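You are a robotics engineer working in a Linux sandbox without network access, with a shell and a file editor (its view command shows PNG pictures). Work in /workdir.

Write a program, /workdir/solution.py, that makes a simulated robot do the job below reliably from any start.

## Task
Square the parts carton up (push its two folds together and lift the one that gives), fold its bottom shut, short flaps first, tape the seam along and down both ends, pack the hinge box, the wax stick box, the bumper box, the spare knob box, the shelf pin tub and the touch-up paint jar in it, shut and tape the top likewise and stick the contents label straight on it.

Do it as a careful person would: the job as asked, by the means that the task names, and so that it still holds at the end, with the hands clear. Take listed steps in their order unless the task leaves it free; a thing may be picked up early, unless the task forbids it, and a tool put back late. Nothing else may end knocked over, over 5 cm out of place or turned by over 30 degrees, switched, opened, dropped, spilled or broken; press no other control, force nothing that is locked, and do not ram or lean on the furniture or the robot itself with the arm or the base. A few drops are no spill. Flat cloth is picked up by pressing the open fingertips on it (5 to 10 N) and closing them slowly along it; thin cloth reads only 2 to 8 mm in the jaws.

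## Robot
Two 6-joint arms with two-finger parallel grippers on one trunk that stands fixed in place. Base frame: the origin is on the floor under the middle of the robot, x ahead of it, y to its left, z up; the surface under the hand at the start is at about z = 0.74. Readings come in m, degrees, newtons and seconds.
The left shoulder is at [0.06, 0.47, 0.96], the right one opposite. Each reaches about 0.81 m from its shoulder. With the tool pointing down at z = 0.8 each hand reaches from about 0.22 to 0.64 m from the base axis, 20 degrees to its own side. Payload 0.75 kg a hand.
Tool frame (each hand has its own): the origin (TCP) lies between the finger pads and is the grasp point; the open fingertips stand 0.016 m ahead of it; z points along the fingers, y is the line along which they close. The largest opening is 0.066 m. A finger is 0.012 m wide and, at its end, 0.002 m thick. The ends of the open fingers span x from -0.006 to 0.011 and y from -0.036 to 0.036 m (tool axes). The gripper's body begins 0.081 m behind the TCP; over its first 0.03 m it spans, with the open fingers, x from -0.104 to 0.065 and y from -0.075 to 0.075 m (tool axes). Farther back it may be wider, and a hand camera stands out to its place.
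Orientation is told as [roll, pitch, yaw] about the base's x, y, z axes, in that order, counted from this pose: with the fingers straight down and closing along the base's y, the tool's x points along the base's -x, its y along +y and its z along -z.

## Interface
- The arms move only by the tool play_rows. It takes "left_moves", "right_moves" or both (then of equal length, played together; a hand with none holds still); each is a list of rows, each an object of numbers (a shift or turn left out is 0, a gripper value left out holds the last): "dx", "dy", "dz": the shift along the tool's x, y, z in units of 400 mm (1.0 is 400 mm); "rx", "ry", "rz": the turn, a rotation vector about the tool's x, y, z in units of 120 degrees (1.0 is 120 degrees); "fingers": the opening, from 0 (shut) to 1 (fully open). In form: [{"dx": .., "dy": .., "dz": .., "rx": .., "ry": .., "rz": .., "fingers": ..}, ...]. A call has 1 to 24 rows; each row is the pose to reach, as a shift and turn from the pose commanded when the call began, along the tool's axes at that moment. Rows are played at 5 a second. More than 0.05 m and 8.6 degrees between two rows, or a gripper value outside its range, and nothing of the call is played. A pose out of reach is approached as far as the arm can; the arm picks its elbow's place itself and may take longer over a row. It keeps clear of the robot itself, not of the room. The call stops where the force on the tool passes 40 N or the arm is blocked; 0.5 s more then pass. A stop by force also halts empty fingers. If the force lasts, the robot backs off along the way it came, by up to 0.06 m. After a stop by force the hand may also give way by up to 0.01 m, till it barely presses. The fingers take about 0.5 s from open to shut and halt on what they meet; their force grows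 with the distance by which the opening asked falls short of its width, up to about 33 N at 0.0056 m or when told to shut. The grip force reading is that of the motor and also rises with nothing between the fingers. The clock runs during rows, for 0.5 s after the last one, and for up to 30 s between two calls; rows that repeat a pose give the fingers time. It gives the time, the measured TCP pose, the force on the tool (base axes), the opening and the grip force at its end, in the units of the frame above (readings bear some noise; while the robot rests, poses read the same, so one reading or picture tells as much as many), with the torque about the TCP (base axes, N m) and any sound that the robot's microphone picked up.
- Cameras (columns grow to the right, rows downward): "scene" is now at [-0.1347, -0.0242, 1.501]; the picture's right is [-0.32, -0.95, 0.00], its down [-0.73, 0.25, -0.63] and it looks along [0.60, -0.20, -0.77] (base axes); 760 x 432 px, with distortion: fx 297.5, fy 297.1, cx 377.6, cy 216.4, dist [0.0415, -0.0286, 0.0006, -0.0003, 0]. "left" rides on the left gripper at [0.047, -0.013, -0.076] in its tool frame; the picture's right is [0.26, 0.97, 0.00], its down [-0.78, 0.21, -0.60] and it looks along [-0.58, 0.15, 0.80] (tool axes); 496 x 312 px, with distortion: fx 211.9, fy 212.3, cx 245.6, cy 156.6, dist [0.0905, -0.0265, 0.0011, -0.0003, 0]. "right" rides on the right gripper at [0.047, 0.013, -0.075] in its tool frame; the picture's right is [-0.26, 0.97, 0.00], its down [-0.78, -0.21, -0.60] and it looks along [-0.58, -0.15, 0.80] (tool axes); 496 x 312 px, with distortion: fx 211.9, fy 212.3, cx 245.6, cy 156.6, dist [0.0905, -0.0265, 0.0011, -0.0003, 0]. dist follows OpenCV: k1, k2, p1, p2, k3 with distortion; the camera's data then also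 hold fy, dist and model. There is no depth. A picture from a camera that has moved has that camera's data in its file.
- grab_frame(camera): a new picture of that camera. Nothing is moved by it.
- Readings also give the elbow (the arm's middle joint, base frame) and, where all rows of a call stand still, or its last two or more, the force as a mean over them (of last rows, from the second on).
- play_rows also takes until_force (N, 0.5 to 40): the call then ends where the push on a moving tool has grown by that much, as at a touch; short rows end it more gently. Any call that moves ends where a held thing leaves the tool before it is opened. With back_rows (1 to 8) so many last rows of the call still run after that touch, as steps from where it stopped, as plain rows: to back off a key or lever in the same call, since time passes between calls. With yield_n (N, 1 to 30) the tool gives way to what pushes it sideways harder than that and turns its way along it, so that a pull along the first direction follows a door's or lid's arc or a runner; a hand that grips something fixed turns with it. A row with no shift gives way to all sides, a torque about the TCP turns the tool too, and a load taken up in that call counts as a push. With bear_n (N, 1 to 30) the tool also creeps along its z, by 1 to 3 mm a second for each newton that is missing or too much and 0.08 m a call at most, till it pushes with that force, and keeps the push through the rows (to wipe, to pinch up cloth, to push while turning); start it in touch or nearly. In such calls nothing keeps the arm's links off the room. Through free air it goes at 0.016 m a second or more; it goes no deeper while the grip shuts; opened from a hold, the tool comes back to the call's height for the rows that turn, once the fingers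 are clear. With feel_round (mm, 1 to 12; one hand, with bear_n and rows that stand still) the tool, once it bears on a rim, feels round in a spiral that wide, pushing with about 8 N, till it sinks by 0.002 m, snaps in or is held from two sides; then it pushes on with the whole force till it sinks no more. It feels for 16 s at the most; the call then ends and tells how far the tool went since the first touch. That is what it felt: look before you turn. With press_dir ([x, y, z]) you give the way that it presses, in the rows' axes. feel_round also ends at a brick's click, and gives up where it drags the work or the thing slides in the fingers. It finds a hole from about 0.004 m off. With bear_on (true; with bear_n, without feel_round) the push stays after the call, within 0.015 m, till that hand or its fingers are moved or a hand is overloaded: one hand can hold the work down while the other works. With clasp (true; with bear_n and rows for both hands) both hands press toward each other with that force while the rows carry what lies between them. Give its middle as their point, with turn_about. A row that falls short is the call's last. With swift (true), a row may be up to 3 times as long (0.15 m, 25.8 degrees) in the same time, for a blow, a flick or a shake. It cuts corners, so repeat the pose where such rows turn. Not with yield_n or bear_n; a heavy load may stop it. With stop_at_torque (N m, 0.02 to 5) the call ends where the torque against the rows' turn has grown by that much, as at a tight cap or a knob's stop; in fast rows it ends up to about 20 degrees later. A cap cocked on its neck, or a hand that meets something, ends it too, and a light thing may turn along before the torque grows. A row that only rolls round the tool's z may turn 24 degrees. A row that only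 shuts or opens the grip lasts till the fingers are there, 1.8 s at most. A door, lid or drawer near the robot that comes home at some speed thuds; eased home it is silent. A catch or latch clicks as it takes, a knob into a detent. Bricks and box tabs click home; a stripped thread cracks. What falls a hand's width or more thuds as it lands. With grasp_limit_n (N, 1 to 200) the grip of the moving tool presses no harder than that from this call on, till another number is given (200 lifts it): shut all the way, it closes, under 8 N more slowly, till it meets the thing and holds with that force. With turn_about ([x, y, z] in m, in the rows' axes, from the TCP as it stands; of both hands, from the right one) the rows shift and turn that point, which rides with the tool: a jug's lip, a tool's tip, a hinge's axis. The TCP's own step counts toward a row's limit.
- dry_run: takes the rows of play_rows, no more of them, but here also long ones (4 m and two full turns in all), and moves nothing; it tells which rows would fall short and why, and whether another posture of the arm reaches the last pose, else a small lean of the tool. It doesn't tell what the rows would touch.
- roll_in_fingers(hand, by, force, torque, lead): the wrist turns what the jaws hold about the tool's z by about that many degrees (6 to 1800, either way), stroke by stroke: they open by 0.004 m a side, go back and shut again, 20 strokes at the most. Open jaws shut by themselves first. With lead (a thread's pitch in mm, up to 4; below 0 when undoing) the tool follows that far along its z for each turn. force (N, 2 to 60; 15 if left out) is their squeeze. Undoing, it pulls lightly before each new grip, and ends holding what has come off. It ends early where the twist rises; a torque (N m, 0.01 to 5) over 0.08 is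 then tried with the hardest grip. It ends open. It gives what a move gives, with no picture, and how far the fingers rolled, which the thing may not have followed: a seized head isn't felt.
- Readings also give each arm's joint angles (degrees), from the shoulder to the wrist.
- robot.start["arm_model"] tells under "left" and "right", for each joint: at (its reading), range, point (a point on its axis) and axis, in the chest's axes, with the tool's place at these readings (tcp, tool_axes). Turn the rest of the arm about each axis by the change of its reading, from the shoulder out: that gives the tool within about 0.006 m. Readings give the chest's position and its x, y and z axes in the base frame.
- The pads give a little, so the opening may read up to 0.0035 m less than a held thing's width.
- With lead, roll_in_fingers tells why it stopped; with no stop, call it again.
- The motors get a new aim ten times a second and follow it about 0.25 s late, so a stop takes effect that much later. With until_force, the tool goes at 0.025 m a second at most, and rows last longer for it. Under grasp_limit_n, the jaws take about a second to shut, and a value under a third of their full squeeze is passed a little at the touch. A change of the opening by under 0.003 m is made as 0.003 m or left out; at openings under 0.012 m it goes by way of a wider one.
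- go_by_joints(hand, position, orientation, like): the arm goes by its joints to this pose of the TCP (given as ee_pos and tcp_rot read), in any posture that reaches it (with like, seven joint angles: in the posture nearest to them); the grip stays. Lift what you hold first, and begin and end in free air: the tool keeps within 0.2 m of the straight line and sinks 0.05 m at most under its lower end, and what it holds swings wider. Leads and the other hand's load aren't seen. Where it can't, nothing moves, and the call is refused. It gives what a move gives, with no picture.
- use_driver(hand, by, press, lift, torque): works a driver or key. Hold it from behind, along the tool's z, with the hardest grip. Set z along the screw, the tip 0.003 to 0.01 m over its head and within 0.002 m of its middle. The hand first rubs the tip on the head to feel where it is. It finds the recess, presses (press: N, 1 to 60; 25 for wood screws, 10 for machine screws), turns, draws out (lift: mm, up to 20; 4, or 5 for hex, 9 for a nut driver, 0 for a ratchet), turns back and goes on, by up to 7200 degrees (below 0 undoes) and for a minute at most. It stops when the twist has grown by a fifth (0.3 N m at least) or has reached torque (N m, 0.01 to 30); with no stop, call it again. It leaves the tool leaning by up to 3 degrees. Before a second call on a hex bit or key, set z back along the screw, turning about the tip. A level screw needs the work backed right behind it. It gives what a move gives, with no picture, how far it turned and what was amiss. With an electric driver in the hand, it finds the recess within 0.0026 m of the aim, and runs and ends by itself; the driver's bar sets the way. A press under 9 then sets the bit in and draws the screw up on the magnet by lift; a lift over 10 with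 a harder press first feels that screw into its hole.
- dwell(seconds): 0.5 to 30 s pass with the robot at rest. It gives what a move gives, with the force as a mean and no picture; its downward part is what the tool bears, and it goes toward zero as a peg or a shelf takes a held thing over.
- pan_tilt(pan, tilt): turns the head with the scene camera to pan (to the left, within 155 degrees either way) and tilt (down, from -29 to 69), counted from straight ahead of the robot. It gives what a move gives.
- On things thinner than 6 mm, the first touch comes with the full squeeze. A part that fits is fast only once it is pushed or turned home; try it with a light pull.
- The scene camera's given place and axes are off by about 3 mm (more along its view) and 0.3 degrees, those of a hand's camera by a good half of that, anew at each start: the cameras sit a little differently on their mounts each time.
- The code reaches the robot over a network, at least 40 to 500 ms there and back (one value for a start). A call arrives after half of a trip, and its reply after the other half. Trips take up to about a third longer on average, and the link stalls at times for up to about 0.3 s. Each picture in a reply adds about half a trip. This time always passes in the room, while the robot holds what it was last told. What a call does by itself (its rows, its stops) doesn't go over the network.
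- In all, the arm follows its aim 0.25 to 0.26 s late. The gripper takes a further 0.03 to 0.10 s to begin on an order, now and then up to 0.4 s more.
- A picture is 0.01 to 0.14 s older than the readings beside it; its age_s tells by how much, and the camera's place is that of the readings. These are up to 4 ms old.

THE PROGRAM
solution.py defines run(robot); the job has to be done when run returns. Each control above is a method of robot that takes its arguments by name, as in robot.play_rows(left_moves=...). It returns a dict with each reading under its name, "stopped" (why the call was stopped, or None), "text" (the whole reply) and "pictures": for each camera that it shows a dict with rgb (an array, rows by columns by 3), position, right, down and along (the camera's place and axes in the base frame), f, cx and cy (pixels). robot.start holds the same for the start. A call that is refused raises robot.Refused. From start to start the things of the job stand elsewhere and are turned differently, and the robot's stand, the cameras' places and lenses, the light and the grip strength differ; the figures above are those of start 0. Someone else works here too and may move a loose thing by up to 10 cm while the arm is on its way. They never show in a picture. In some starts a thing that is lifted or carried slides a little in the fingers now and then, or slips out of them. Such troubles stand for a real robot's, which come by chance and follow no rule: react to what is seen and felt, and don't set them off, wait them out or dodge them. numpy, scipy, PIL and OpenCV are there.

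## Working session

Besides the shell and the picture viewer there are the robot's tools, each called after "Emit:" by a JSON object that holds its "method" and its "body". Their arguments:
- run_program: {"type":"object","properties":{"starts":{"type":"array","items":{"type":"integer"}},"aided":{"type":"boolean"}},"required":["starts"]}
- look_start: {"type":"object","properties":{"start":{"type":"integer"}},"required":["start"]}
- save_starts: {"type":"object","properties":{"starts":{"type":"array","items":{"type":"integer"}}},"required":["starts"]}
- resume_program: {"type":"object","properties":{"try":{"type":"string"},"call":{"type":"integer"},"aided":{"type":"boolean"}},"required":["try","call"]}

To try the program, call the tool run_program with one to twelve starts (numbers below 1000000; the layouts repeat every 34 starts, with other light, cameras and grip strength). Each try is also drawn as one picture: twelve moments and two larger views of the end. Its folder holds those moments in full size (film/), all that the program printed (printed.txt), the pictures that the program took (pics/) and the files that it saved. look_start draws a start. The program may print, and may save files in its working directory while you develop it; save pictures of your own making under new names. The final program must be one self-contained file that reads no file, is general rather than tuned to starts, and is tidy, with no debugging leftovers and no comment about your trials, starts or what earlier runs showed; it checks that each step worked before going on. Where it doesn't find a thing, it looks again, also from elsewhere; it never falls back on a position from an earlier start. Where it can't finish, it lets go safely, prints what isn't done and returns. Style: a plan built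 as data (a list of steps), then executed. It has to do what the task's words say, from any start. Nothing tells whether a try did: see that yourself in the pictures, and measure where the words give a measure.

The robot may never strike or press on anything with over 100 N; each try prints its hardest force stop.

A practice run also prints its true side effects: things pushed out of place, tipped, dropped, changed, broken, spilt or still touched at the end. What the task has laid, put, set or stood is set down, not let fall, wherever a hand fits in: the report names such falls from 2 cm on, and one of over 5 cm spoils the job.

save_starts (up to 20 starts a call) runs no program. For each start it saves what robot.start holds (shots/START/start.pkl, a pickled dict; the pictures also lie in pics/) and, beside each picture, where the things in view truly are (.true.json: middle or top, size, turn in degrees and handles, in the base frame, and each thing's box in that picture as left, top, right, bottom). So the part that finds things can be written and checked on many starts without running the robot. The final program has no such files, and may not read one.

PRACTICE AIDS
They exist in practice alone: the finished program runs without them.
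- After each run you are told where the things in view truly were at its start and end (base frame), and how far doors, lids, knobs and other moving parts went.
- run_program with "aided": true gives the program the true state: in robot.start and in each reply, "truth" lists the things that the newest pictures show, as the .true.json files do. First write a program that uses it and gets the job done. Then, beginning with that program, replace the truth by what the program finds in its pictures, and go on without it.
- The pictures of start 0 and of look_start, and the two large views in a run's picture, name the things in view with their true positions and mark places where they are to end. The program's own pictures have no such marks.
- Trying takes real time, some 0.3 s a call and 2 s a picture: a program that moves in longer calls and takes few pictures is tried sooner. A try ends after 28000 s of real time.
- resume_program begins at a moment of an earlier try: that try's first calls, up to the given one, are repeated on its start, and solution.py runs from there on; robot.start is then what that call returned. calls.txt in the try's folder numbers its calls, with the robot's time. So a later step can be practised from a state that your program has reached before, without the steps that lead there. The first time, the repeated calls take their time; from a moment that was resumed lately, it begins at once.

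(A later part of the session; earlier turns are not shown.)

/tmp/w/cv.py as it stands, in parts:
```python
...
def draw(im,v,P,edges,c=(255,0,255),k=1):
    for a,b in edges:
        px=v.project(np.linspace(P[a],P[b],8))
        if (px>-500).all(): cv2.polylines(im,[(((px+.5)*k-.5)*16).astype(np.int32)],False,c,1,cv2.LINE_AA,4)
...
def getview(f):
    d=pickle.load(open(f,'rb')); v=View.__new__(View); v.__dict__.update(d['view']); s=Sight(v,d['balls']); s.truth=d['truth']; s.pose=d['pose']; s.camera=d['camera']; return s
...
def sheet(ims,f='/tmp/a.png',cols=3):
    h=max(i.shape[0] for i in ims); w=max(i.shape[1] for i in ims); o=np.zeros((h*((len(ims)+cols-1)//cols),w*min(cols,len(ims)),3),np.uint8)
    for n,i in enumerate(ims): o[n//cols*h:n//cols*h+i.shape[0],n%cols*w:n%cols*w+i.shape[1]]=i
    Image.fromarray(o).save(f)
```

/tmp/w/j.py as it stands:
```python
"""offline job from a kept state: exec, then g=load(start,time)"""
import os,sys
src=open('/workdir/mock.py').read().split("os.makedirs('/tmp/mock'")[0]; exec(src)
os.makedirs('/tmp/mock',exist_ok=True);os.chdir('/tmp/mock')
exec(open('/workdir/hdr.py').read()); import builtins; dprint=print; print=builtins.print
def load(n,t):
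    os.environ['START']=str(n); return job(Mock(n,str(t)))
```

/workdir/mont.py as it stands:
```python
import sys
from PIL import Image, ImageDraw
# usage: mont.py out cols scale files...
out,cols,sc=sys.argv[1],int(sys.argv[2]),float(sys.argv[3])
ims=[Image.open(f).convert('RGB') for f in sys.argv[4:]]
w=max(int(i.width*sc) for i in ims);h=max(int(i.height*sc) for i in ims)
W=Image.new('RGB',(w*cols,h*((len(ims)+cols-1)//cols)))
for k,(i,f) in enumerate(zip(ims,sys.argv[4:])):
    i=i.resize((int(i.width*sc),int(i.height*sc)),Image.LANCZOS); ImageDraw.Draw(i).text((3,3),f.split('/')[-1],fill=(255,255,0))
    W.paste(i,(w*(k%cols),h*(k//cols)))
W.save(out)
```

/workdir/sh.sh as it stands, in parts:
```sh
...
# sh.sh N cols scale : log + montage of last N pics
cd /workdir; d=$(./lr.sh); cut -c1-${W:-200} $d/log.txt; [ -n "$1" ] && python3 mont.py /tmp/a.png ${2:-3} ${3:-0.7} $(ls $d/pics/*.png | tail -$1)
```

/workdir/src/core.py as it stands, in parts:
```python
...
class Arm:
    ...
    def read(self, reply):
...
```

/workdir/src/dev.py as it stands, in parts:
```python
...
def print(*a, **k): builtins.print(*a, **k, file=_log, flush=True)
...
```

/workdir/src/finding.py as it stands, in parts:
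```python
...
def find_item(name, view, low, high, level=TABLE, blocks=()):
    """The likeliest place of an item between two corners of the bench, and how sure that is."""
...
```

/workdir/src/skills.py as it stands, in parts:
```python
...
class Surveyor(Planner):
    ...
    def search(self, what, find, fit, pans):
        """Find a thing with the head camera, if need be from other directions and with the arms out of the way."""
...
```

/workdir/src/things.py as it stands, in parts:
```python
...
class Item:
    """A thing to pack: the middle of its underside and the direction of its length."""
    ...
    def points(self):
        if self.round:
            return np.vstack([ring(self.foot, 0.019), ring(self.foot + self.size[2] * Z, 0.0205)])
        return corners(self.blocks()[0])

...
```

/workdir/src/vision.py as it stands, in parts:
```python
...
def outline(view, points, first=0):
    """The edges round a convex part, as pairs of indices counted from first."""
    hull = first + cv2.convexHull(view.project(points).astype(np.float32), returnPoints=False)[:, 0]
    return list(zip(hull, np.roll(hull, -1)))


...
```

Emit:
{"method": "run_program", "body": {"starts": [1,2,3,6,12,18], "aided": true}}

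```text
start 1: the program ran to its end; ended at 558 s after 249 calls; force stops 0; side effects: none; picture: runs/084_start1/film.png
truly, at the start (base frame, m): parts carton middle [0.466, -0.309, 0.742], turned -62.0 degrees; hinge box middle [0.331, 0.101, 0.76], turned -93.0 degrees; parts carton inside top [0.427, -0.329, 0.828], turned -62.0 degrees; wax stick box middle [0.362, -0.093, 0.751], turned -116.0 degrees; bumper box middle [0.477, 0.041, 0.75], turned -142.0 degrees; spare knob box middle [0.464, -0.087, 0.76], turned 4.0 degrees; shelf pin tub middle [0.549, -0.093, 0.757], turned -83.0 degrees; touch-up paint jar middle [0.561, -0.023, 0.761], turned -80.0 degrees; contents label middle [0.592, 0.083, 0.815], turned -89.0 degrees; parts carton front bottom flap middle [0.383, -0.353, 0.742], turned to 0.0 degrees (shut 90.0, open 0.0); parts carton left bottom flap middle [0.37, -0.32, 0.749], turned to 0.0 degrees (shut 90.0, open 0.0); parts carton back bottom flap middle [0.463, -0.503, 0.752], turned to 0.0 degrees (shut 90.0, open 0.0); parts carton left wall middle [0.449, -0.277, 0.749], turned to 2.0 degrees (shut 90.0, open 0.0); parts carton back wall middle [0.546, -0.458, 0.752], turned to 178.0 degrees (shut 90.0, open 0.0); blue plug middle [0.506, 0.453, 0.747], turned -90.0 degrees; blue light lead middle [0.396, 0.405, 0.743]
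truly, at the end (base frame, m): parts carton inside top [0.427, -0.329, 0.828], turned -62.0 degrees; wax stick box middle [0.362, -0.093, 0.751], turned -116.0 degrees; spare knob box middle [0.402, 0.404, 0.76], turned 0.0 degrees; shelf pin tub middle [0.549, -0.093, 0.757], turned -83.0 degrees; touch-up paint jar middle [0.561, -0.023, 0.761], turned -80.0 degrees; contents label middle [0.592, 0.083, 0.815], turned -89.0 degrees; blue plug middle [0.506, 0.357, 0.747], turned -90.0 degrees; red tape gun middle [0.473, -0.691, 0.769], turned 7.0 degrees; green light lead middle [0.396, 0.22, 0.743]; green plug middle [0.506, 0.268, 0.747], turned -90.0 degrees; parts carton back bottom flap middle [0.463, -0.503, 0.752], turned to 0.0 degrees (shut 90.0, open 0.0)
truly, parts that move: parts carton front bottom flap turns from 90 (shut) to 0 (open) degrees: 0 at the start, 0 to 0 on the way, 0 at the end; parts carton left bottom flap turns from 90 (shut) to 0 (open) degrees: 0 at the start, 0 to 0 on the way, 0 at the end; parts carton back bottom flap turns from 90 (shut) to 0 (open) degrees: 0 at the start, 0 to 0 on the way, 0 at the end; parts carton left wall turns from 90 (shut) to 0 (open) degrees: 2 at the start, 2 to 2 on the way, 2 at the end; parts carton back wall turns from 90 (shut) to 0 (open) degrees: 178 at the start, 178 to 178 on the way, 178 at the end; parts carton left top flap turns from 90 (shut) to 0 (open) degrees: 0 at the start, 0 to 0 on the way, 0 at the end; parts carton front top flap turns from 90 (shut) to 0 (open) degrees: 0 at the start, 0 to 0 on the way, 0 at the end; parts carton right bottom flap turns from 90 (shut) to 0 (open) degrees: -0 at the start, -0 to -0 on the way, -0 at the end
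FAILED set the items aside

start 2: the program ran to its end; ended at 1669 s after 899 calls; force stops 3, the hardest at 44 N; side effects: none; picture: runs/084_start2/film.png
truly, at the start (base frame, m): parts carton middle [0.39, -0.347, 0.742], turned -68.0 degrees; hinge box middle [0.29, 0.003, 0.76], turned 63.0 degrees; parts carton inside top [0.349, -0.364, 0.828], turned -68.0 degrees; wax stick box middle [0.263, -0.143, 0.751], turned -90.0 degrees; bumper box middle [0.389, 0.055, 0.75], turned -90.0 degrees; spare knob box middle [0.537, -0.136, 0.76], turned -159.0 degrees; shelf pin tub middle [0.356, -0.123, 0.757], turned -175.0 degrees; touch-up paint jar middle [0.435, -0.099, 0.761], turned 123.0 degrees; contents label middle [0.551, 0.021, 0.815], turned -109.0 degrees; parts carton front bottom flap middle [0.303, -0.383, 0.742], turned to 0.0 degrees (shut 90.0, open 0.0); parts carton left bottom flap middle [0.293, -0.349, 0.749], turned to 0.0 degrees (shut 90.0, open 0.0); parts carton back bottom flap middle [0.367, -0.54, 0.752], turned to 0.0 degrees (shut 90.0, open 0.0); parts carton left wall middle [0.377, -0.315, 0.749], turned to 2.0 degrees (shut 90.0, open 0.0); parts carton back wall middle [0.454, -0.504, 0.752], turned to 178.0 degrees (shut 90.0, open 0.0); green light lead middle [0.346, 0.17, 0.743]; green plug middle [0.456, 0.122, 0.747], turned -90.0 degrees
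truly, at the end (base frame, m): contents label middle [0.423, -0.075, 0.845], turned -156.0 degrees; red tape gun middle [0.488, -0.713, 0.769], turned 8.0 degrees
truly, parts that move: parts carton front bottom flap turns from 90 (shut) to 0 (open) degrees: 0 at the start, 0 to 90.3 on the way, 90 at the end; parts carton left bottom flap turns from 90 (shut) to 0 (open) degrees: 0 at the start, 0 to 138.3 on the way, 89.7 at the end; parts carton back bottom flap turns from 90 (shut) to 0 (open) degrees: 0 at the start, 0 to 90.3 on the way, 90 at the end; parts carton left wall turns from 90 (shut) to 0 (open) degrees: 2 at the start, 2 to 135 on the way, 89.8 at the end; parts carton back wall turns from 90 (shut) to 0 (open) degrees: 178 at the start, 45 to 178 on the way, 90.2 at the end; parts carton left top flap turns from 90 (shut) to 0 (open) degrees: 0 at the start, 0 to 138.9 on the way, 90 at the end; parts carton front top flap turns from 90 (shut) to 0 (open) degrees: 0 at the start, -3.6 to 90.3 on the way, 90.3 at the end; parts carton back top flap turns from 90 (shut) to 0 (open) degrees: 0 at the start, 0 to 90.3 on the way, 89.8 at the end
dev:50: UserWarning: Optimal rotation is not uniquely or poorly defined for the given sets of vectors.

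start 3: the program ran to its end; ended at 1346 s after 645 calls; force stops 1, the hardest at 40 N; side effects: none; picture: runs/084_start3/film.png
truly, at the start (base frame, m): parts carton middle [0.449, -0.255, 0.742], turned -81.0 degrees; hinge box middle [0.359, 0.121, 0.76], turned 151.0 degrees; parts carton inside top [0.405, -0.262, 0.828], turned -81.0 degrees; wax stick box middle [0.354, -0.054, 0.751], turned -25.0 degrees; bumper box middle [0.462, 0.157, 0.75], turned 173.0 degrees; spare knob box middle [0.498, 0.023, 0.76], turned 178.0 degrees; shelf pin tub middle [0.567, 0.223, 0.757], turned -2.0 degrees; touch-up paint jar middle [0.418, 0.033, 0.761], turned 138.0 degrees; contents label middle [0.576, 0.072, 0.815], turned -94.0 degrees; parts carton left bottom flap middle [0.354, -0.234, 0.749], turned to 0.0 degrees (shut 90.0, open 0.0); parts carton front bottom flap middle [0.356, -0.269, 0.742], turned to 0.0 degrees (shut 90.0, open 0.0); parts carton left wall middle [0.443, -0.22, 0.749], turned to 2.0 degrees (shut 90.0, open 0.0); parts carton back bottom flap middle [0.382, -0.437, 0.752], turned to 0.0 degrees (shut 90.0, open 0.0); parts carton left top flap middle [0.532, -0.206, 0.749], turned to 0.0 degrees (shut 90.0, open 0.0); parts carton back wall middle [0.475, -0.423, 0.752], turned to 178.0 degrees (shut 90.0, open 0.0); parts carton front top flap middle [0.541, -0.24, 0.742], turned to 0.0 degrees (shut 90.0, open 0.0)
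truly, at the end (base frame, m): parts carton middle [0.449, 0.017, 0.792], turned -79.0 degrees; hinge box middle [0.329, -0.013, 0.765], turned 103.0 degrees; parts carton inside top [0.364, 0.0, 0.748], turned -79.0 degrees; wax stick box middle [0.353, 0.074, 0.758], turned -78.0 degrees; bumper box middle [0.377, -0.087, 0.757], turned 102.0 degrees; shelf pin tub middle [0.449, 0.362, 0.757], turned -1.0 degrees; touch-up paint jar middle [0.398, 0.022, 0.765], turned 59.0 degrees; green light lead middle [0.396, 0.27, 0.743]; parts carton left top flap middle [0.34, 0.119, 0.882], turned to 0.0 degrees (shut 90.0, open 0.0); green plug middle [0.506, 0.318, 0.747], turned -90.0 degrees; parts carton left wall middle [0.34, 0.119, 0.792], turned to 89.8 degrees (shut 90.0, open 0.0); green plug middle [0.506, 0.222, 0.747], turned -90.0 degrees
truly, parts that move: parts carton left bottom flap turns from 90 (shut) to 0 (open) degrees: 0 at the start, 0 to 138.7 on the way, 89.8 at the end; parts carton front bottom flap turns from 90 (shut) to 0 (open) degrees: 0 at the start, 0 to 90.3 on the way, 90 at the end; parts carton left wall turns from 90 (shut) to 0 (open) degrees: 2 at the start, 2 to 135 on the way, 89.8 at the end; parts carton back bottom flap turns from 90 (shut) to 0 (open) degrees: 0 at the start, 0 to 90.3 on the way, 90 at the end; parts carton left top flap turns from 90 (shut) to 0 (open) degrees: 0 at the start, 0 to 0 on the way, 0 at the end; parts carton back wall turns from 90 (shut) to 0 (open) degrees: 178 at the start, 45 to 178 on the way, 90.2 at the end; parts carton front top flap turns from 90 (shut) to 0 (open) degrees: 0 at the start, 0 to 1.2 on the way, 0.6 at the end; parts carton right bottom flap turns from 90 (shut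) to 0 (open) degrees: -0 at the start, -0 to 138.9 on the way, 89.8 at the end
dev:50: RuntimeWarning: Mean of empty slice.
  ret = ret.dtype.type(ret / rcount)
FAILED pack the shelf pin tub

start 6: the program ran to its end; ended at 1756 s after 888 calls; force stops 0; side effects: none; picture: runs/084_start6/film.png
truly, at the start (base frame, m): hinge box middle [0.341, 0.087, 0.76], turned -66.0 degrees; parts carton inside top [0.488, -0.267, 0.828], turned -110.0 degrees; wax stick box middle [0.333, -0.062, 0.751], turned -92.0 degrees; bumper box middle [0.603, 0.121, 0.75], turned -176.0 degrees; spare knob box middle [0.496, -0.095, 0.76], turned 170.0 degrees; shelf pin tub middle [0.423, 0.07, 0.757], turned 5.0 degrees; touch-up paint jar middle [0.402, -0.037, 0.761], turned 156.0 degrees; contents label middle [0.505, 0.017, 0.815], turned -95.0 degrees; label feeder middle [0.531, 0.015, 0.777], turned -95.0 degrees; parts carton back bottom flap middle [0.383, -0.409, 0.752], turned to 0.0 degrees (shut 90.0, open 0.0); green light lead middle [0.396, 0.22, 0.743]; parts carton right bottom flap middle [0.374, -0.444, 0.745], turned to -0.0 degrees (shut 90.0, open 0.0); parts carton front bottom flap middle [0.442, -0.25, 0.742], turned to 0.0 degrees (shut 90.0, open 0.0); green plug middle [0.506, 0.172, 0.747], turned -90.0 degrees; parts carton left bottom flap middle [0.458, -0.219, 0.749], turned to 0.0 degrees (shut 90.0, open 0.0); parts carton back wall middle [0.471, -0.442, 0.752], turned to 178.0 degrees (shut 90.0, open 0.0)
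truly, at the end (base frame, m): parts carton middle [0.441, -0.051, 0.792], turned -64.0 degrees; contents label middle [0.405, -0.069, 0.845], turned -155.0 degrees
truly, parts that move: parts carton back bottom flap turns from 90 (shut) to 0 (open) degrees: 0 at the start, 0 to 90.3 on the way, 90 at the end; parts carton right bottom flap turns from 90 (shut) to 0 (open) degrees: -0 at the start, -0 to 139.3 on the way, 89.7 at the end; parts carton front bottom flap turns from 90 (shut) to 0 (open) degrees: 0 at the start, 0 to 90.3 on the way, 90 at the end; parts carton left bottom flap turns from 90 (shut) to 0 (open) degrees: 0 at the start, 0 to 138.7 on the way, 89.7 at the end; parts carton back wall turns from 90 (shut) to 0 (open) degrees: 178 at the start, 45 to 178 on the way, 90.2 at the end; parts carton left wall turns from 90 (shut) to 0 (open) degrees: 2 at the start, 2 to 135 on the way, 89.8 at the end; parts carton left top flap turns from 90 (shut) to 0 (open) degrees: 0 at the start, 0 to 138.7 on the way, 90 at the end; parts carton back top flap turns from 90 (shut) to 0 (open) degrees: 0 at the start, -0.5 to 90.3 on the way, 89.8 at the end

start 12: the program ran to its end; ended at 514 s after 240 calls; force stops 0; side effects: none; picture: runs/084_start12/film.png
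truly, at the start (base frame, m): parts carton middle [0.463, -0.262, 0.742], turned -91.0 degrees; hinge box middle [0.341, 0.11, 0.76], turned -37.0 degrees; parts carton inside top [0.419, -0.261, 0.828], turned -91.0 degrees; wax stick box middle [0.327, -0.031, 0.751], turned 31.0 degrees; bumper box middle [0.432, 0.086, 0.75], turned -91.0 degrees; spare knob box middle [0.41, -0.013, 0.76], turned 103.0 degrees; shelf pin tub middle [0.502, 0.039, 0.757], turned -79.0 degrees; touch-up paint jar middle [0.543, -0.033, 0.761], turned -77.0 degrees; contents label middle [0.593, 0.068, 0.815], turned -91.0 degrees; parts carton back wall middle [0.461, -0.432, 0.752], turned to 178.0 degrees (shut 90.0, open 0.0); parts carton back top flap middle [0.554, -0.433, 0.752], turned to 0.0 degrees (shut 90.0, open 0.0); parts carton left wall middle [0.464, -0.227, 0.749], turned to 2.0 degrees (shut 90.0, open 0.0); parts carton front top flap middle [0.557, -0.263, 0.742], turned to 0.0 degrees (shut 90.0, open 0.0); parts carton back bottom flap middle [0.367, -0.43, 0.752], turned to 0.0 degrees (shut 90.0, open 0.0); parts carton left top flap middle [0.554, -0.228, 0.749], turned to 0.0 degrees (shut 90.0, open 0.0); parts carton front bottom flap middle [0.37, -0.26, 0.742], turned to 0.0 degrees (shut 90.0, open 0.0)
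truly, at the end (base frame, m): shelf pin tub middle [0.344, 0.687, 0.757], turned -78.0 degrees; touch-up paint jar middle [0.543, -0.033, 0.761], turned -77.0 degrees; contents label middle [0.593, 0.068, 0.815], turned -91.0 degrees; green light lead middle [0.396, 0.22, 0.743]; red tape gun middle [0.47, -0.626, 0.769], turned 17.0 degrees; green plug middle [0.506, 0.268, 0.747], turned -90.0 degrees; parts carton right bottom flap middle [0.37, -0.465, 0.745], turned to -0.0 degrees (shut 90.0, open 0.0); parts carton back bottom flap middle [0.367, -0.43, 0.752], turned to 0.0 degrees (shut 90.0, open 0.0)
truly, parts that move: parts carton back wall turns from 90 (shut) to 0 (open) degrees: 178 at the start, 178 to 178 on the way, 178 at the end; parts carton back top flap turns from 90 (shut) to 0 (open) degrees: 0 at the start, 0 to 0 on the way, 0 at the end; parts carton left wall turns from 90 (shut) to 0 (open) degrees: 2 at the start, 2 to 2 on the way, 2 at the end; parts carton front top flap turns from 90 (shut) to 0 (open) degrees: 0 at the start, 0 to 0 on the way, 0 at the end; parts carton back bottom flap turns from 90 (shut) to 0 (open) degrees: 0 at the start, 0 to 0 on the way, 0 at the end; parts carton left top flap turns from 90 (shut) to 0 (open) degrees: 0 at the start, 0 to 0 on the way, 0 at the end; parts carton front bottom flap turns from 90 (shut) to 0 (open) degrees: 0 at the start, 0 to 0 on the way, 0 at the end; parts carton left bottom flap turns from 90 (shut) to 0 (open) degrees: 0 at the start, 0 to 0 on the way, 0 at the end
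FAILED set the items aside

start 18: the program ran to its end; ended at 2076 s after 879 calls; force stops 0; side effects: none; picture: runs/084_start18/film.png
truly, at the start (base frame, m): hinge box middle [0.312, -0.042, 0.76], turned -103.0 degrees; parts carton inside top [0.322, -0.35, 0.828], turned -85.0 degrees; wax stick box middle [0.285, -0.137, 0.751], turned -31.0 degrees; bumper box middle [0.46, -0.042, 0.75], turned -130.0 degrees; spare knob box middle [0.375, -0.169, 0.76], turned -50.0 degrees; shelf pin tub middle [0.545, -0.011, 0.757], turned -178.0 degrees; touch-up paint jar middle [0.467, -0.151, 0.761], turned -72.0 degrees; contents label middle [0.568, -0.141, 0.815], turned -99.0 degrees; parts carton back bottom flap middle [0.29, -0.524, 0.752], turned to 0.0 degrees (shut 90.0, open 0.0); parts carton front bottom flap middle [0.273, -0.355, 0.742], turned to 0.0 degrees (shut 90.0, open 0.0); parts carton left bottom flap middle [0.274, -0.32, 0.749], turned to 0.0 degrees (shut 90.0, open 0.0); parts carton back wall middle [0.383, -0.515, 0.752], turned to 178.0 degrees (shut 90.0, open 0.0); blue plug middle [0.456, 0.353, 0.747], turned -90.0 degrees; parts carton left wall middle [0.364, -0.311, 0.749], turned to 2.0 degrees (shut 90.0, open 0.0); wiring chart middle [0.716, 0.515, 0.873], turned -90.0 degrees; blue light lead middle [0.346, 0.305, 0.743]
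truly, at the end (base frame, m): parts carton middle [0.446, -0.143, 0.792], turned -66.0 degrees; contents label middle [0.41, -0.162, 0.845], turned -155.0 degrees
truly, parts that move: parts carton back bottom flap turns from 90 (shut) to 0 (open) degrees: 0 at the start, 0 to 90.3 on the way, 90 at the end; parts carton front bottom flap turns from 90 (shut) to 0 (open) degrees: 0 at the start, 0 to 90.3 on the way, 90 at the end; parts carton left bottom flap turns from 90 (shut) to 0 (open) degrees: 0 at the start, 0 to 138.9 on the way, 89.7 at the end; parts carton back wall turns from 90 (shut) to 0 (open) degrees: 178 at the start, 45 to 178 on the way, 90.1 at the end; parts carton left wall turns from 90 (shut) to 0 (open) degrees: 2 at the start, 2 to 135 on the way, 89.9 at the end; parts carton back top flap turns from 90 (shut) to 0 (open) degrees: 0 at the start, 0 to 90.3 on the way, 89.7 at the end; parts carton left top flap turns from 90 (shut) to 0 (open) degrees: 0 at the start, 0 to 138.6 on the way, 90 at the end; parts carton front top flap turns from 90 (shut) to 0 (open) degrees: 0 at the start, -0.5 to 90.3 on the way, 90.3 at the end
```

```bash
cd /workdir && cat > sm.py <<'E'
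"""summary of runs: python3 sm.py 084 [starts]"""
import sys,glob,re
for d in sorted(glob.glob(f'/workdir/runs/{sys.argv[1]}_start*'),key=lambda d:int(d.split('start')[1])):
    if len(sys.argv)>2 and d.split('start')[1] not in sys.argv[2:]: continue
    print('#####',d.split('/')[-1]); step=''; shown=False; last=''; rep=0
    for l in open(d+'/log.txt'):
        l=l.rstrip()
        if l.startswith('=='): step=l; shown=False; continue
        if re.search(r'Trouble|FAILED|>> .*(stop|left the|short|REFUSED|thud|reach|blocked|force)|TILT',l):
            k=re.sub(r'\d+','',l)
            if k==last: rep+=1; continue
            if rep: print(f'      (x{rep} more)'); rep=0
            if not shown: print(step); shown=True
            print('   ',l.strip()[:170]); last=k
    if rep: print(f'      (x{rep} more)')
    print('   last:',step)
E
python3 sm.py 084
```

```text
##### 084_start1
== 5 set the items aside t=363 real 239
    Trouble: the touch-up paint jar is not where it was
      (x4 more)
    FAILED 5
   last: == 5 set the items aside t=363 real 239
##### 084_start2
== 11 tape the bottom t=683 real 504
    >> 427 ['stopped in row 4 (right hand): the force on the tool passed its limit at 40 N (the readings are from after the stop); the commanded pose is now the me']
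      (x1 more)
== 14 pack the bumper box t=971 real 683
    >> REFUSED 532 go_by_joints it found no way there; nothing moved [ 47.  -5.   0. 121.  47.   9. -34.] [-40.   1. 143. -64. -12.  40.]
== 17 pack the shelf pin tub t=1110 real 769
    >> 628 ['stopped in row 3 (left hand): the force on the tool passed its limit at 44 N (the readings are from after the stop); the commanded pose is now the mea']
    #638 see shelf pin tub [-2.  2.] 0 TILT 9 [0.6  0.54]
   last: == 21 stick the label on t=1513 real 1042
##### 084_start3
== 3 set the items aside t=188 real 159
    Trouble: the fingers missed the bumper box
== 8 square the carton up t=413 real 289
    Trouble: cannot find the carton lying on its side
== 11 tape the bottom t=742 real 513
    >> 407 ['stopped in row 5 (right hand): the force on the tool passed its limit at 40 N (the readings are from after the stop); the commanded pose is now the me']
== 17 pack the shelf pin tub t=1222 real 801
    Trouble: the right hand finds no grip on the shelf pin tub
      (x4 more)
    FAILED 17
   last: == 17 pack the shelf pin tub t=1222 real 801
##### 084_start6
== 13 pack the wax stick box t=933 real 654
    Trouble: the wax stick box is not where it was
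== 17 pack the shelf pin tub t=1170 real 802
    #624 see shelf pin tub [-2. -0.] 0 TILT 10 [0.75 0.09]
   last: == 21 stick the label on t=1605 real 1095
##### 084_start12
== 6 set the items aside t=274 real 214
    >> REFUSED 157 go_by_joints it found no way there; nothing moved [ -26.   12.    0.  120. -103.   -6.   82.] [  1.  14. 104.  76.  13. -76.]
== 7 set the items aside t=314 real 237
    Trouble: the touch-up paint jar is not where it was
      (x4 more)
    FAILED 7
   last: == 7 set the items aside t=314 real 237
##### 084_start18
== 3 set the items aside t=208 real 152
    >> REFUSED 102 go_by_joints it found no way there; nothing moved [-25.  -1.   0. 144. -93.  -8.  67.] [ -7.   1. 118.  71.  13. -63.]
== 6 set the items aside t=407 real 256
    Trouble: the fingers missed the spare knob box
== 16 pack the touch-up paint jar t=1352 real 823
    #594 see touch-up paint jar [-4.  1.] 0 TILT 6 [0.5  0.38]
== 17 pack the shelf pin tub t=1412 real 858
    #623 see shelf pin tub [-1.  3.] 0 TILT 8 [0.85 0.  ]
   last: == 21 stick the label on t=1905 real 1149
```

```bash
cd /workdir && sed -n '/== 5 /,$p' runs/084_start1/log.txt | head -24 | cut -c1-150; sed -n '/== 7 /,$p' runs/084_start12/log.txt | head -12 | cut -c1-150; python3 mont.py /tmp/a.png 2 1 $(ls runs/084_start1/pics/*{left,right}.png | sort | tail -2) $(ls runs/084_start12/pics/*{left,right}.png | sort| tail -2)
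```

```text
== 5 set the items aside t=363 real 239
  grip right 0.0125 60 [  0. -40.   0.] [0.36 0.02 0.74] 0
#189 see touch-up paint jar [-1.  1.] 0 [0.15]
Trouble: the touch-up paint jar is not where it was
#192 see hinge box [3. 5.] 6 [0.89]
#192 see wax stick box [-119.  551.] -4 [0.32]
#192 see bumper box [3. 3.] -0 [0.62]
#192 see spare knob box [4. 4.] 16 [0.58]
#192 see shelf pin tub [3. 2.] 0 [0.68]
#192 see touch-up paint jar [3. 2.] 0 [0.66]
  grip right 0.0125 60 [  0. -40.   0.] [0.36 0.02 0.74] 0
#202 see touch-up paint jar [-1.  1.] 0 [0.14]
Trouble: the touch-up paint jar is not where it was
#205 see hinge box [3. 5.] 6 [0.89]
#205 see wax stick box [-113.  559.] -4 [0.26]
#205 see bumper box [3. 3.] 0 [0.6]
#205 see spare knob box [3. 4.] 15 [0.58]
#205 see shelf pin tub [3. 1.] 0 [0.66]
#205 see touch-up paint jar [ 3. -0.] 0 [0.56]
  grip right 0.0125 60 [  0. -40.   0.] [0.36 0.02 0.74] 0
#214 see touch-up paint jar [-1.  1.] 0 [0.14]
Trouble: the touch-up paint jar is not where it was
#217 see hinge box [3. 5.] 6 [0.88]
#217 see wax stick box [-121.  549.] -4 [0.32]
== 7 set the items aside t=314 real 237
  grip right 0.0131 40 [  0. -28.   0.] [0.36 0.02 0.74] 0
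#183 see touch-up paint jar [143. -27.] 0 [0.19]
Trouble: the touch-up paint jar is not where it was
#186 see hinge box [-0.  2.] 3 [0.92]
#186 see wax stick box [-0.  2.] -0 [0.61]
#186 see bumper box [1. 2.] 1 [0.66]
#186 see spare knob box [1. 1.] 4 [0.9]
#186 see shelf pin tub [-0.  1.] 0 [0.93]
#186 see touch-up paint jar [1. 2.] 0 [0.69]
  grip right 0.0131 40 [  0. -28.   0.] [0.36 0.02 0.74] 0
#196 see touch-up paint jar [ 19. 128.] 0 [0.11]
```

View /tmp/a.png

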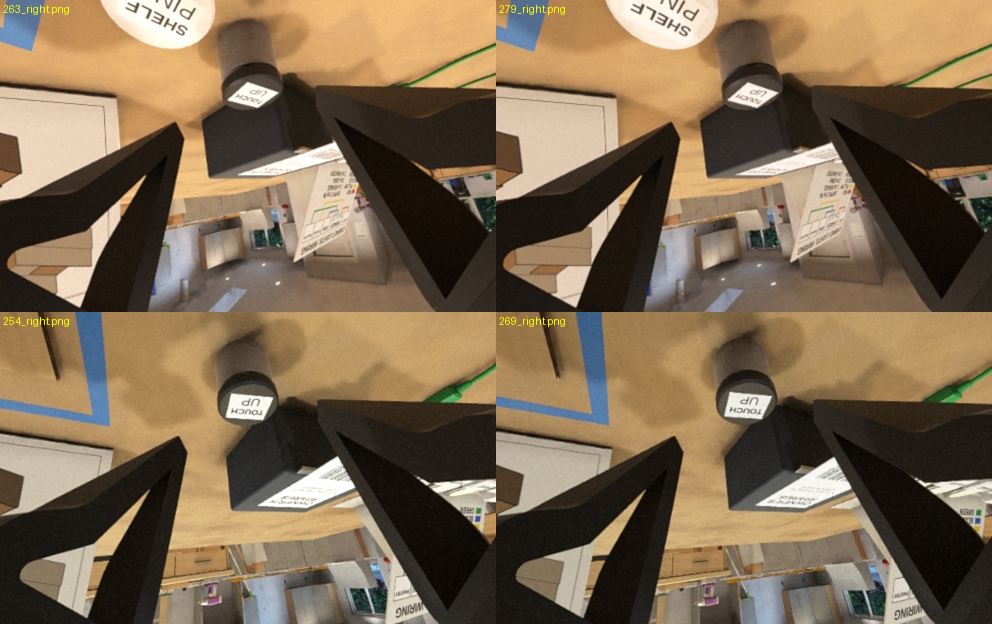

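```bash
cd /workdir && sed -n '/== 3 /,/== 4 /p' runs/084_start3/log.txt | head -12 | cut -c1-150; sed -n '/== 8 /,/== 9 /p' runs/084_start3/log.txt | cut -c1-150 | tail -42;  sed -n '/== 17 /,$p' runs/084_start3/log.txt | head -8 | cut -c1-150; echo; sed -n '/== 13 /,/== 14 /p' runs/084_start6/log.txt | head -8 | cut -c1-150; sed -n '/== 6 /,/== 7 /p' runs/084_start18/log.txt | head -12 | cut -c1-150
```

```text
== 3 set the items aside t=188 real 159
  grip left 0.0139 -9 [0. 0. 0.] [0.34 0.55 0.74] 0
#95 see bumper box [-2. -1.] -1 [0.86]
#101 pick l p[0.461 0.155 0.763] e[ 1. -1.  4.] dq[-0.1 -0.4 -0.   0.1  0.  -0.2] F[ 7. -4.  0.] o0.0594
  width 0.0
Trouble: the fingers missed the bumper box
#106 see hinge box [1. 3.] 5 [0.92]
#106 see wax stick box [-1.  0.] 1 [0.77]
#106 see bumper box [1. 0.] -7 [0.64]
#106 see spare knob box [4. 0.] 9 [0.74]
#106 see shelf pin tub [2. 1.] 0 [0.88]
#106 see touch-up paint jar [ 3. -0.] 0 [0.78]
#216 see flat carton at [ 0.395 -0.303] -87.7 err [-2. -1.] [0.45 0.95]
#222 see flat carton at [ 0.395 -0.303] -87.6 err [-2. -1.] [0.45 0.95]
#228  l p[ 0.397 -0.094  0.759] e[ 3. -1.  8.] dq[ 0.2 -0.8  0.   0.1  0.1 -0.2] F[-1.  2.  1.] o0.0
#228  r p[ 0.382 -0.499  0.768] e[1. 0. 1.] dq[-0.1 -0.1  0.   0.5  0.3 -0.4] F[-1. -1.  2.] o0.0659
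#228  lw=2 
#230  r p[ 0.377 -0.334  0.926] e[-3. -2. -6.] dq[-0.   0.5  0.6 -0.2 -0.2  0.1] F[-2. -2. -2.] o0.0659
#230  lw=2 
#231  lw=2 
#232  r p[ 0.375 -0.201  0.882] e[ 1. -4. -1.] dq[-0.3  0.2 -0.  -0.5  0.4  0.4] F[-2. -2. -0.] o0.0659
#232  lw=2 
#234  lw=2 
#237 see carton at [ 0.317 -0.299] -87.3 sh 10 fl [-1.  6.] err [-79. -23.  79.] -0.7 sh -78.3 true 0 0 0 [0.64]
#240 see carton at [ 0.317 -0.309] -86.4 sh 3 fl [3. 7.] [0.64]
#243 see carton at [ 0.315 -0.259] -87.8 sh 7 fl [0. 5.] [0.63]
#246 see carton at [ 0.317 -0.307] -86.6 sh 7 fl [-4.  9.] [0.61]
Trouble: cannot find the carton lying on its side
#249 see hinge box [1. 2.] 5 [0.92]
#249 see wax stick box [2. 5.] 2 [0.57]
#249 see bumper box [3. 2.] -0 [0.61]
#249 see spare knob box [2. 3.] 79 [0.8]
#249 see shelf pin tub [ 270. -747.] 0 [0.71]
#249 see touch-up paint jar [2. 1.] 0 [0.52]
  best 0.0127 0
  goal [ 0.39  -0.305  0.74 ] -90
#252 see flat carton at [ 0.394 -0.277] -86.8 [0.47 0.96]
#253 see flat carton at [ 0.394 -0.277] -86.8 [0.46 0.96]
#255 see flat carton at [ 0.394 -0.276] -86.8 err [-1. -1.] [0.43 0.94]
#258 see flat carton at [ 0.392 -0.3  ] -89.2 err [-3. -1.] [0.43 0.96]
#259 see flat carton at [ 0.392 -0.3  ] -89.2 err [-3. -1.] [0.43 0.94]
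#263 see flat carton at [ 0.392 -0.3  ] -89.2 err [-3. -1.] [0.46 0.98]
#268  l p[ 0.405 -0.084  0.751] e[8. 6. 0.] dq[ 0.9 -0.1  0.1  1.1  0.2 -0.5] F[-2. 10.  5.] o0.0
#268  r p[ 0.377 -0.507  0.768] e[  4. -11.   1.] dq[-1.5 -0.1 -0.7  0.1 -0.2  0.3] F[  6. -17.   2.] o0.0659
#268  lw=2 
#270  r p[ 0.376 -0.331  0.933] e[ 0. -2.  1.] dq[-0.4 -0.2  0.1  0.  -0.  -0.5] F[ 5. -1. 14.] o0.0659
#270  lw=87 
#271  lw=86 
#272  r p[ 0.375 -0.198  0.884] e[ 2. -4.  1.] dq[-0.4 -0.2  0.2 -0.4  0.1  0.2] F[-3. -4.  1.] o0.0659
#272  lw=135 
#274  lw=85 
#277 see carton at [ 0.391 -0.227] -89.9 sh 4 fl [1. 0.] err [-3. -0. -1.] -0.3 sh -0.6 true 0 0 0 [0.97]
KEEP 8 square the carton up time 606.2 n 277
== 9 stand the carton bottom up t=606 real 445
== 17 pack the shelf pin tub t=1222 real 801
#583 see carton at [ 0.363 -0.004] -78.2 sh 2 fl [ 2. -0.] err [-1. -3. -0.] 0.4 sh 2.5 true 0 0 0 1 [0.96]
Trouble: the right hand finds no grip on the shelf pin tub
#594 see spare knob box [2. 3.] 81 [0.8]
#594 see shelf pin tub [ 270. -747.] 0 [0.69]
#597 see carton at [ 0.362 -0.002] -78.2 sh 2 fl [ 0. -0.] err [-3. -2.  0.] 0.1 sh 2.1 true 0 [1.]
#598 see carton at [ 0.362 -0.004] -78.4 sh 2 fl [ 2. -0.] err [-3. -3.  0.] -0.1 sh 2.4 true 0 [0.97]
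Trouble: the right hand finds no grip on the shelf pin tub

== 13 pack the wax stick box t=933 real 654
#466 see carton at [ 0.347 -0.004] -78.3 sh 1 fl [ 3. -1.] err [ 1. -4. -0.] 0.1 sh 1.6 true 0 1 [0.86]
#467 see carton at [ 0.347 -0.004] -78.3 sh 2 fl [ 3. -1.] err [ 1. -4. -0.] 0.2 sh 1.9 true 0 1 [0.86]
#475 see wax stick box [22. 20.] -90 [0.09]
Trouble: the wax stick box is not where it was
#481 see hinge box [ 5. -3.] 0 [0.89]
#481 see wax stick box [ 2. -0.] -0 [0.77]
#481 see bumper box [4. 0.] -0 [0.59]
== 6 set the items aside t=407 real 256
  grip right 0.0136 -43 [0. 0. 0.] [0.36 0.02 0.74] 0
#186 see spare knob box [0. 0.] 0 [0.95]
#190 pick r p[ 0.373 -0.17   0.765] e[-2. -1. -0.] dq[ 0.  -0.1  0.3  0.1  0.2 -0.1] F[-0. -1. -1.] o0.0621
  width 0.041
  grip left 0.014 0 [0. 0. 0.] [0.415 0.405 0.74 ] 0
#203 see spare knob box [1. 1.] 0 [0.73]
#205 pick l p[0.358 0.019 0.764] e[-1.  0. -1.] dq[-0.1  0.1 -0.  -0.1  0.2 -0.1] F[-7.  9. -0.] o0.0621
  width 0.0
Trouble: the fingers missed the spare knob box
#210 see hinge box [ 1. -0.] 3 [0.96]
#210 see wax stick box [-0.  0.] -0 [0.51]
```

```bash
cd /workdir && cat > /tmp/w/t9.py <<'E'
exec(open('/tmp/w/cv.py').read())
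R_='/workdir/runs/084_start'
def tr(s,n,c,name):
    v=getview(f'{R_}{s}/views/{n:04d}{c}.pkl'); t=v.truth.get(name); print(s,n,name,t and (t['centre'],t['yaw'],t['tilt'])); return v
tr(3,95,'l',BUMPERS); tr(3,106,'s',BUMPERS); tr(18,203,'l',KNOB); tr(18,210,'s',KNOB)
a=tr(6,475,'l',WAX); b=tr(6,481,'s',WAX); g=load(6,[l for l in open('/workdir/cache/index.txt') if l.startswith('084_start6 ') and ' 12 turn' in l][0].split()[4]); print(g.items[WAX].foot)
v=tr(3,249,'s',TUB); im=v.rgb.copy(); it,s=find_item.__globals__['fit_item'](Item(TUB,vec(.449+.27,.362-.747,TABLE),0),[v]); draw(im,v,it.points(),outline(v,it.points()))
sheet([a.rgb,b.rgb,im],cols=2)
E
python3 /tmp/w/t9.py;  sed -n '/== 8 /,/== 9 /p' runs/084_start3/log.txt | cut -c1-150 | head -14; for s in 2 6 18; do grep -A6 "see flat" runs/084_start$s/log.txt | grep " [lr] p" | head -2; done
```

```text
3 95 bumper box ([0.462, 0.157, 0.75], 173.0, 0)
3 106 bumper box ([0.436, 0.1, 0.75], 173.0, 0)
18 203 spare knob box ([0.359, 0.018, 0.76], 0.0, 0)
18 210 spare knob box ([0.296, 0.013, 0.76], 0.0, 0)
6 475 wax stick box ([0.402, 0.404, 0.751], 180.0, 0)
6 481 wax stick box ([0.402, 0.404, 0.751], 180.0, 0)
[0.4   0.405 0.74 ]
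3 249 shelf pin tub ([0.449, 0.362, 0.757], -1.0, 0)
== 8 square the carton up t=413 real 289
  best 0.0127 0
  goal [ 0.39  -0.305  0.74 ] -90
#203 see flat carton at [ 0.46 -0.34] -81.0 [0.53 1.  ]
#204 see flat carton at [ 0.46 -0.34] -81.0 [0.53 1.  ]
#206 see flat carton at [ 0.46 -0.34] -81.1 err [-2. -2.] [0.52 0.99]
#209 see flat carton at [ 0.399 -0.303] -87.1 err [-2. -1.] [0.44 0.94]
#210 see flat carton at [ 0.398 -0.303] -87.2 err [-3. -1.] [0.45 0.92]
#212 see flat carton at [ 0.399 -0.303] -87.1 err [-3. -1.] [0.43 0.92]
#215 see flat carton at [ 0.395 -0.303] -87.6 err [-2. -1.] [0.44 0.96]
#216 see flat carton at [ 0.395 -0.303] -87.7 err [-2. -1.] [0.45 0.95]
#222 see flat carton at [ 0.395 -0.303] -87.6 err [-2. -1.] [0.45 0.95]
#228  l p[ 0.397 -0.094  0.759] e[ 3. -1.  8.] dq[ 0.2 -0.8  0.   0.1  0.1 -0.2] F[-1.  2.  1.] o0.0
#228  r p[ 0.382 -0.499  0.768] e[1. 0. 1.] dq[-0.1 -0.1  0.   0.5  0.3 -0.4] F[-1. -1.  2.] o0.0659
#79 pick l p[0.29  0.004 0.766] e[-1. -0.  1.] dq[-0.  -0.1  0.  -0.1  0.1 -0.3] F[-4.  9.  0.] o0.0659
#291  l p[ 0.384 -0.118  0.752] e[7. 6. 1.] dq[ 0.9 -0.4  0.2  0.2  0.8  0.5] F[-10.  23.   7.] o0.0
#79 pick l p[0.342 0.086 0.765] e[-0.  1. -0.] dq[ 0.   0.  -0.   0.   0.3 -0. ] F[-3.  5. -0.] o0.0659
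#268  l p[ 0.382 -0.135  0.751] e[11.  8.  0.] dq[ 1.2 -0.3  0.4 -0.4  0.2  1.7] F[4. 6. 3.] o0.0
#79 pick l p[ 0.312 -0.038  0.763] e[ 1.  2. -2.] dq[ 0.   0.1  0.1  0.4  0.1 -0.1] F[-0.  3.  1.] o0.0659
#285  l p[ 0.384 -0.093  0.753] e[8. 6. 2.] dq[ 0.9 -0.4  0.3  0.5  0.3  0.2] F[-5. 16.  6.] o0.0
```

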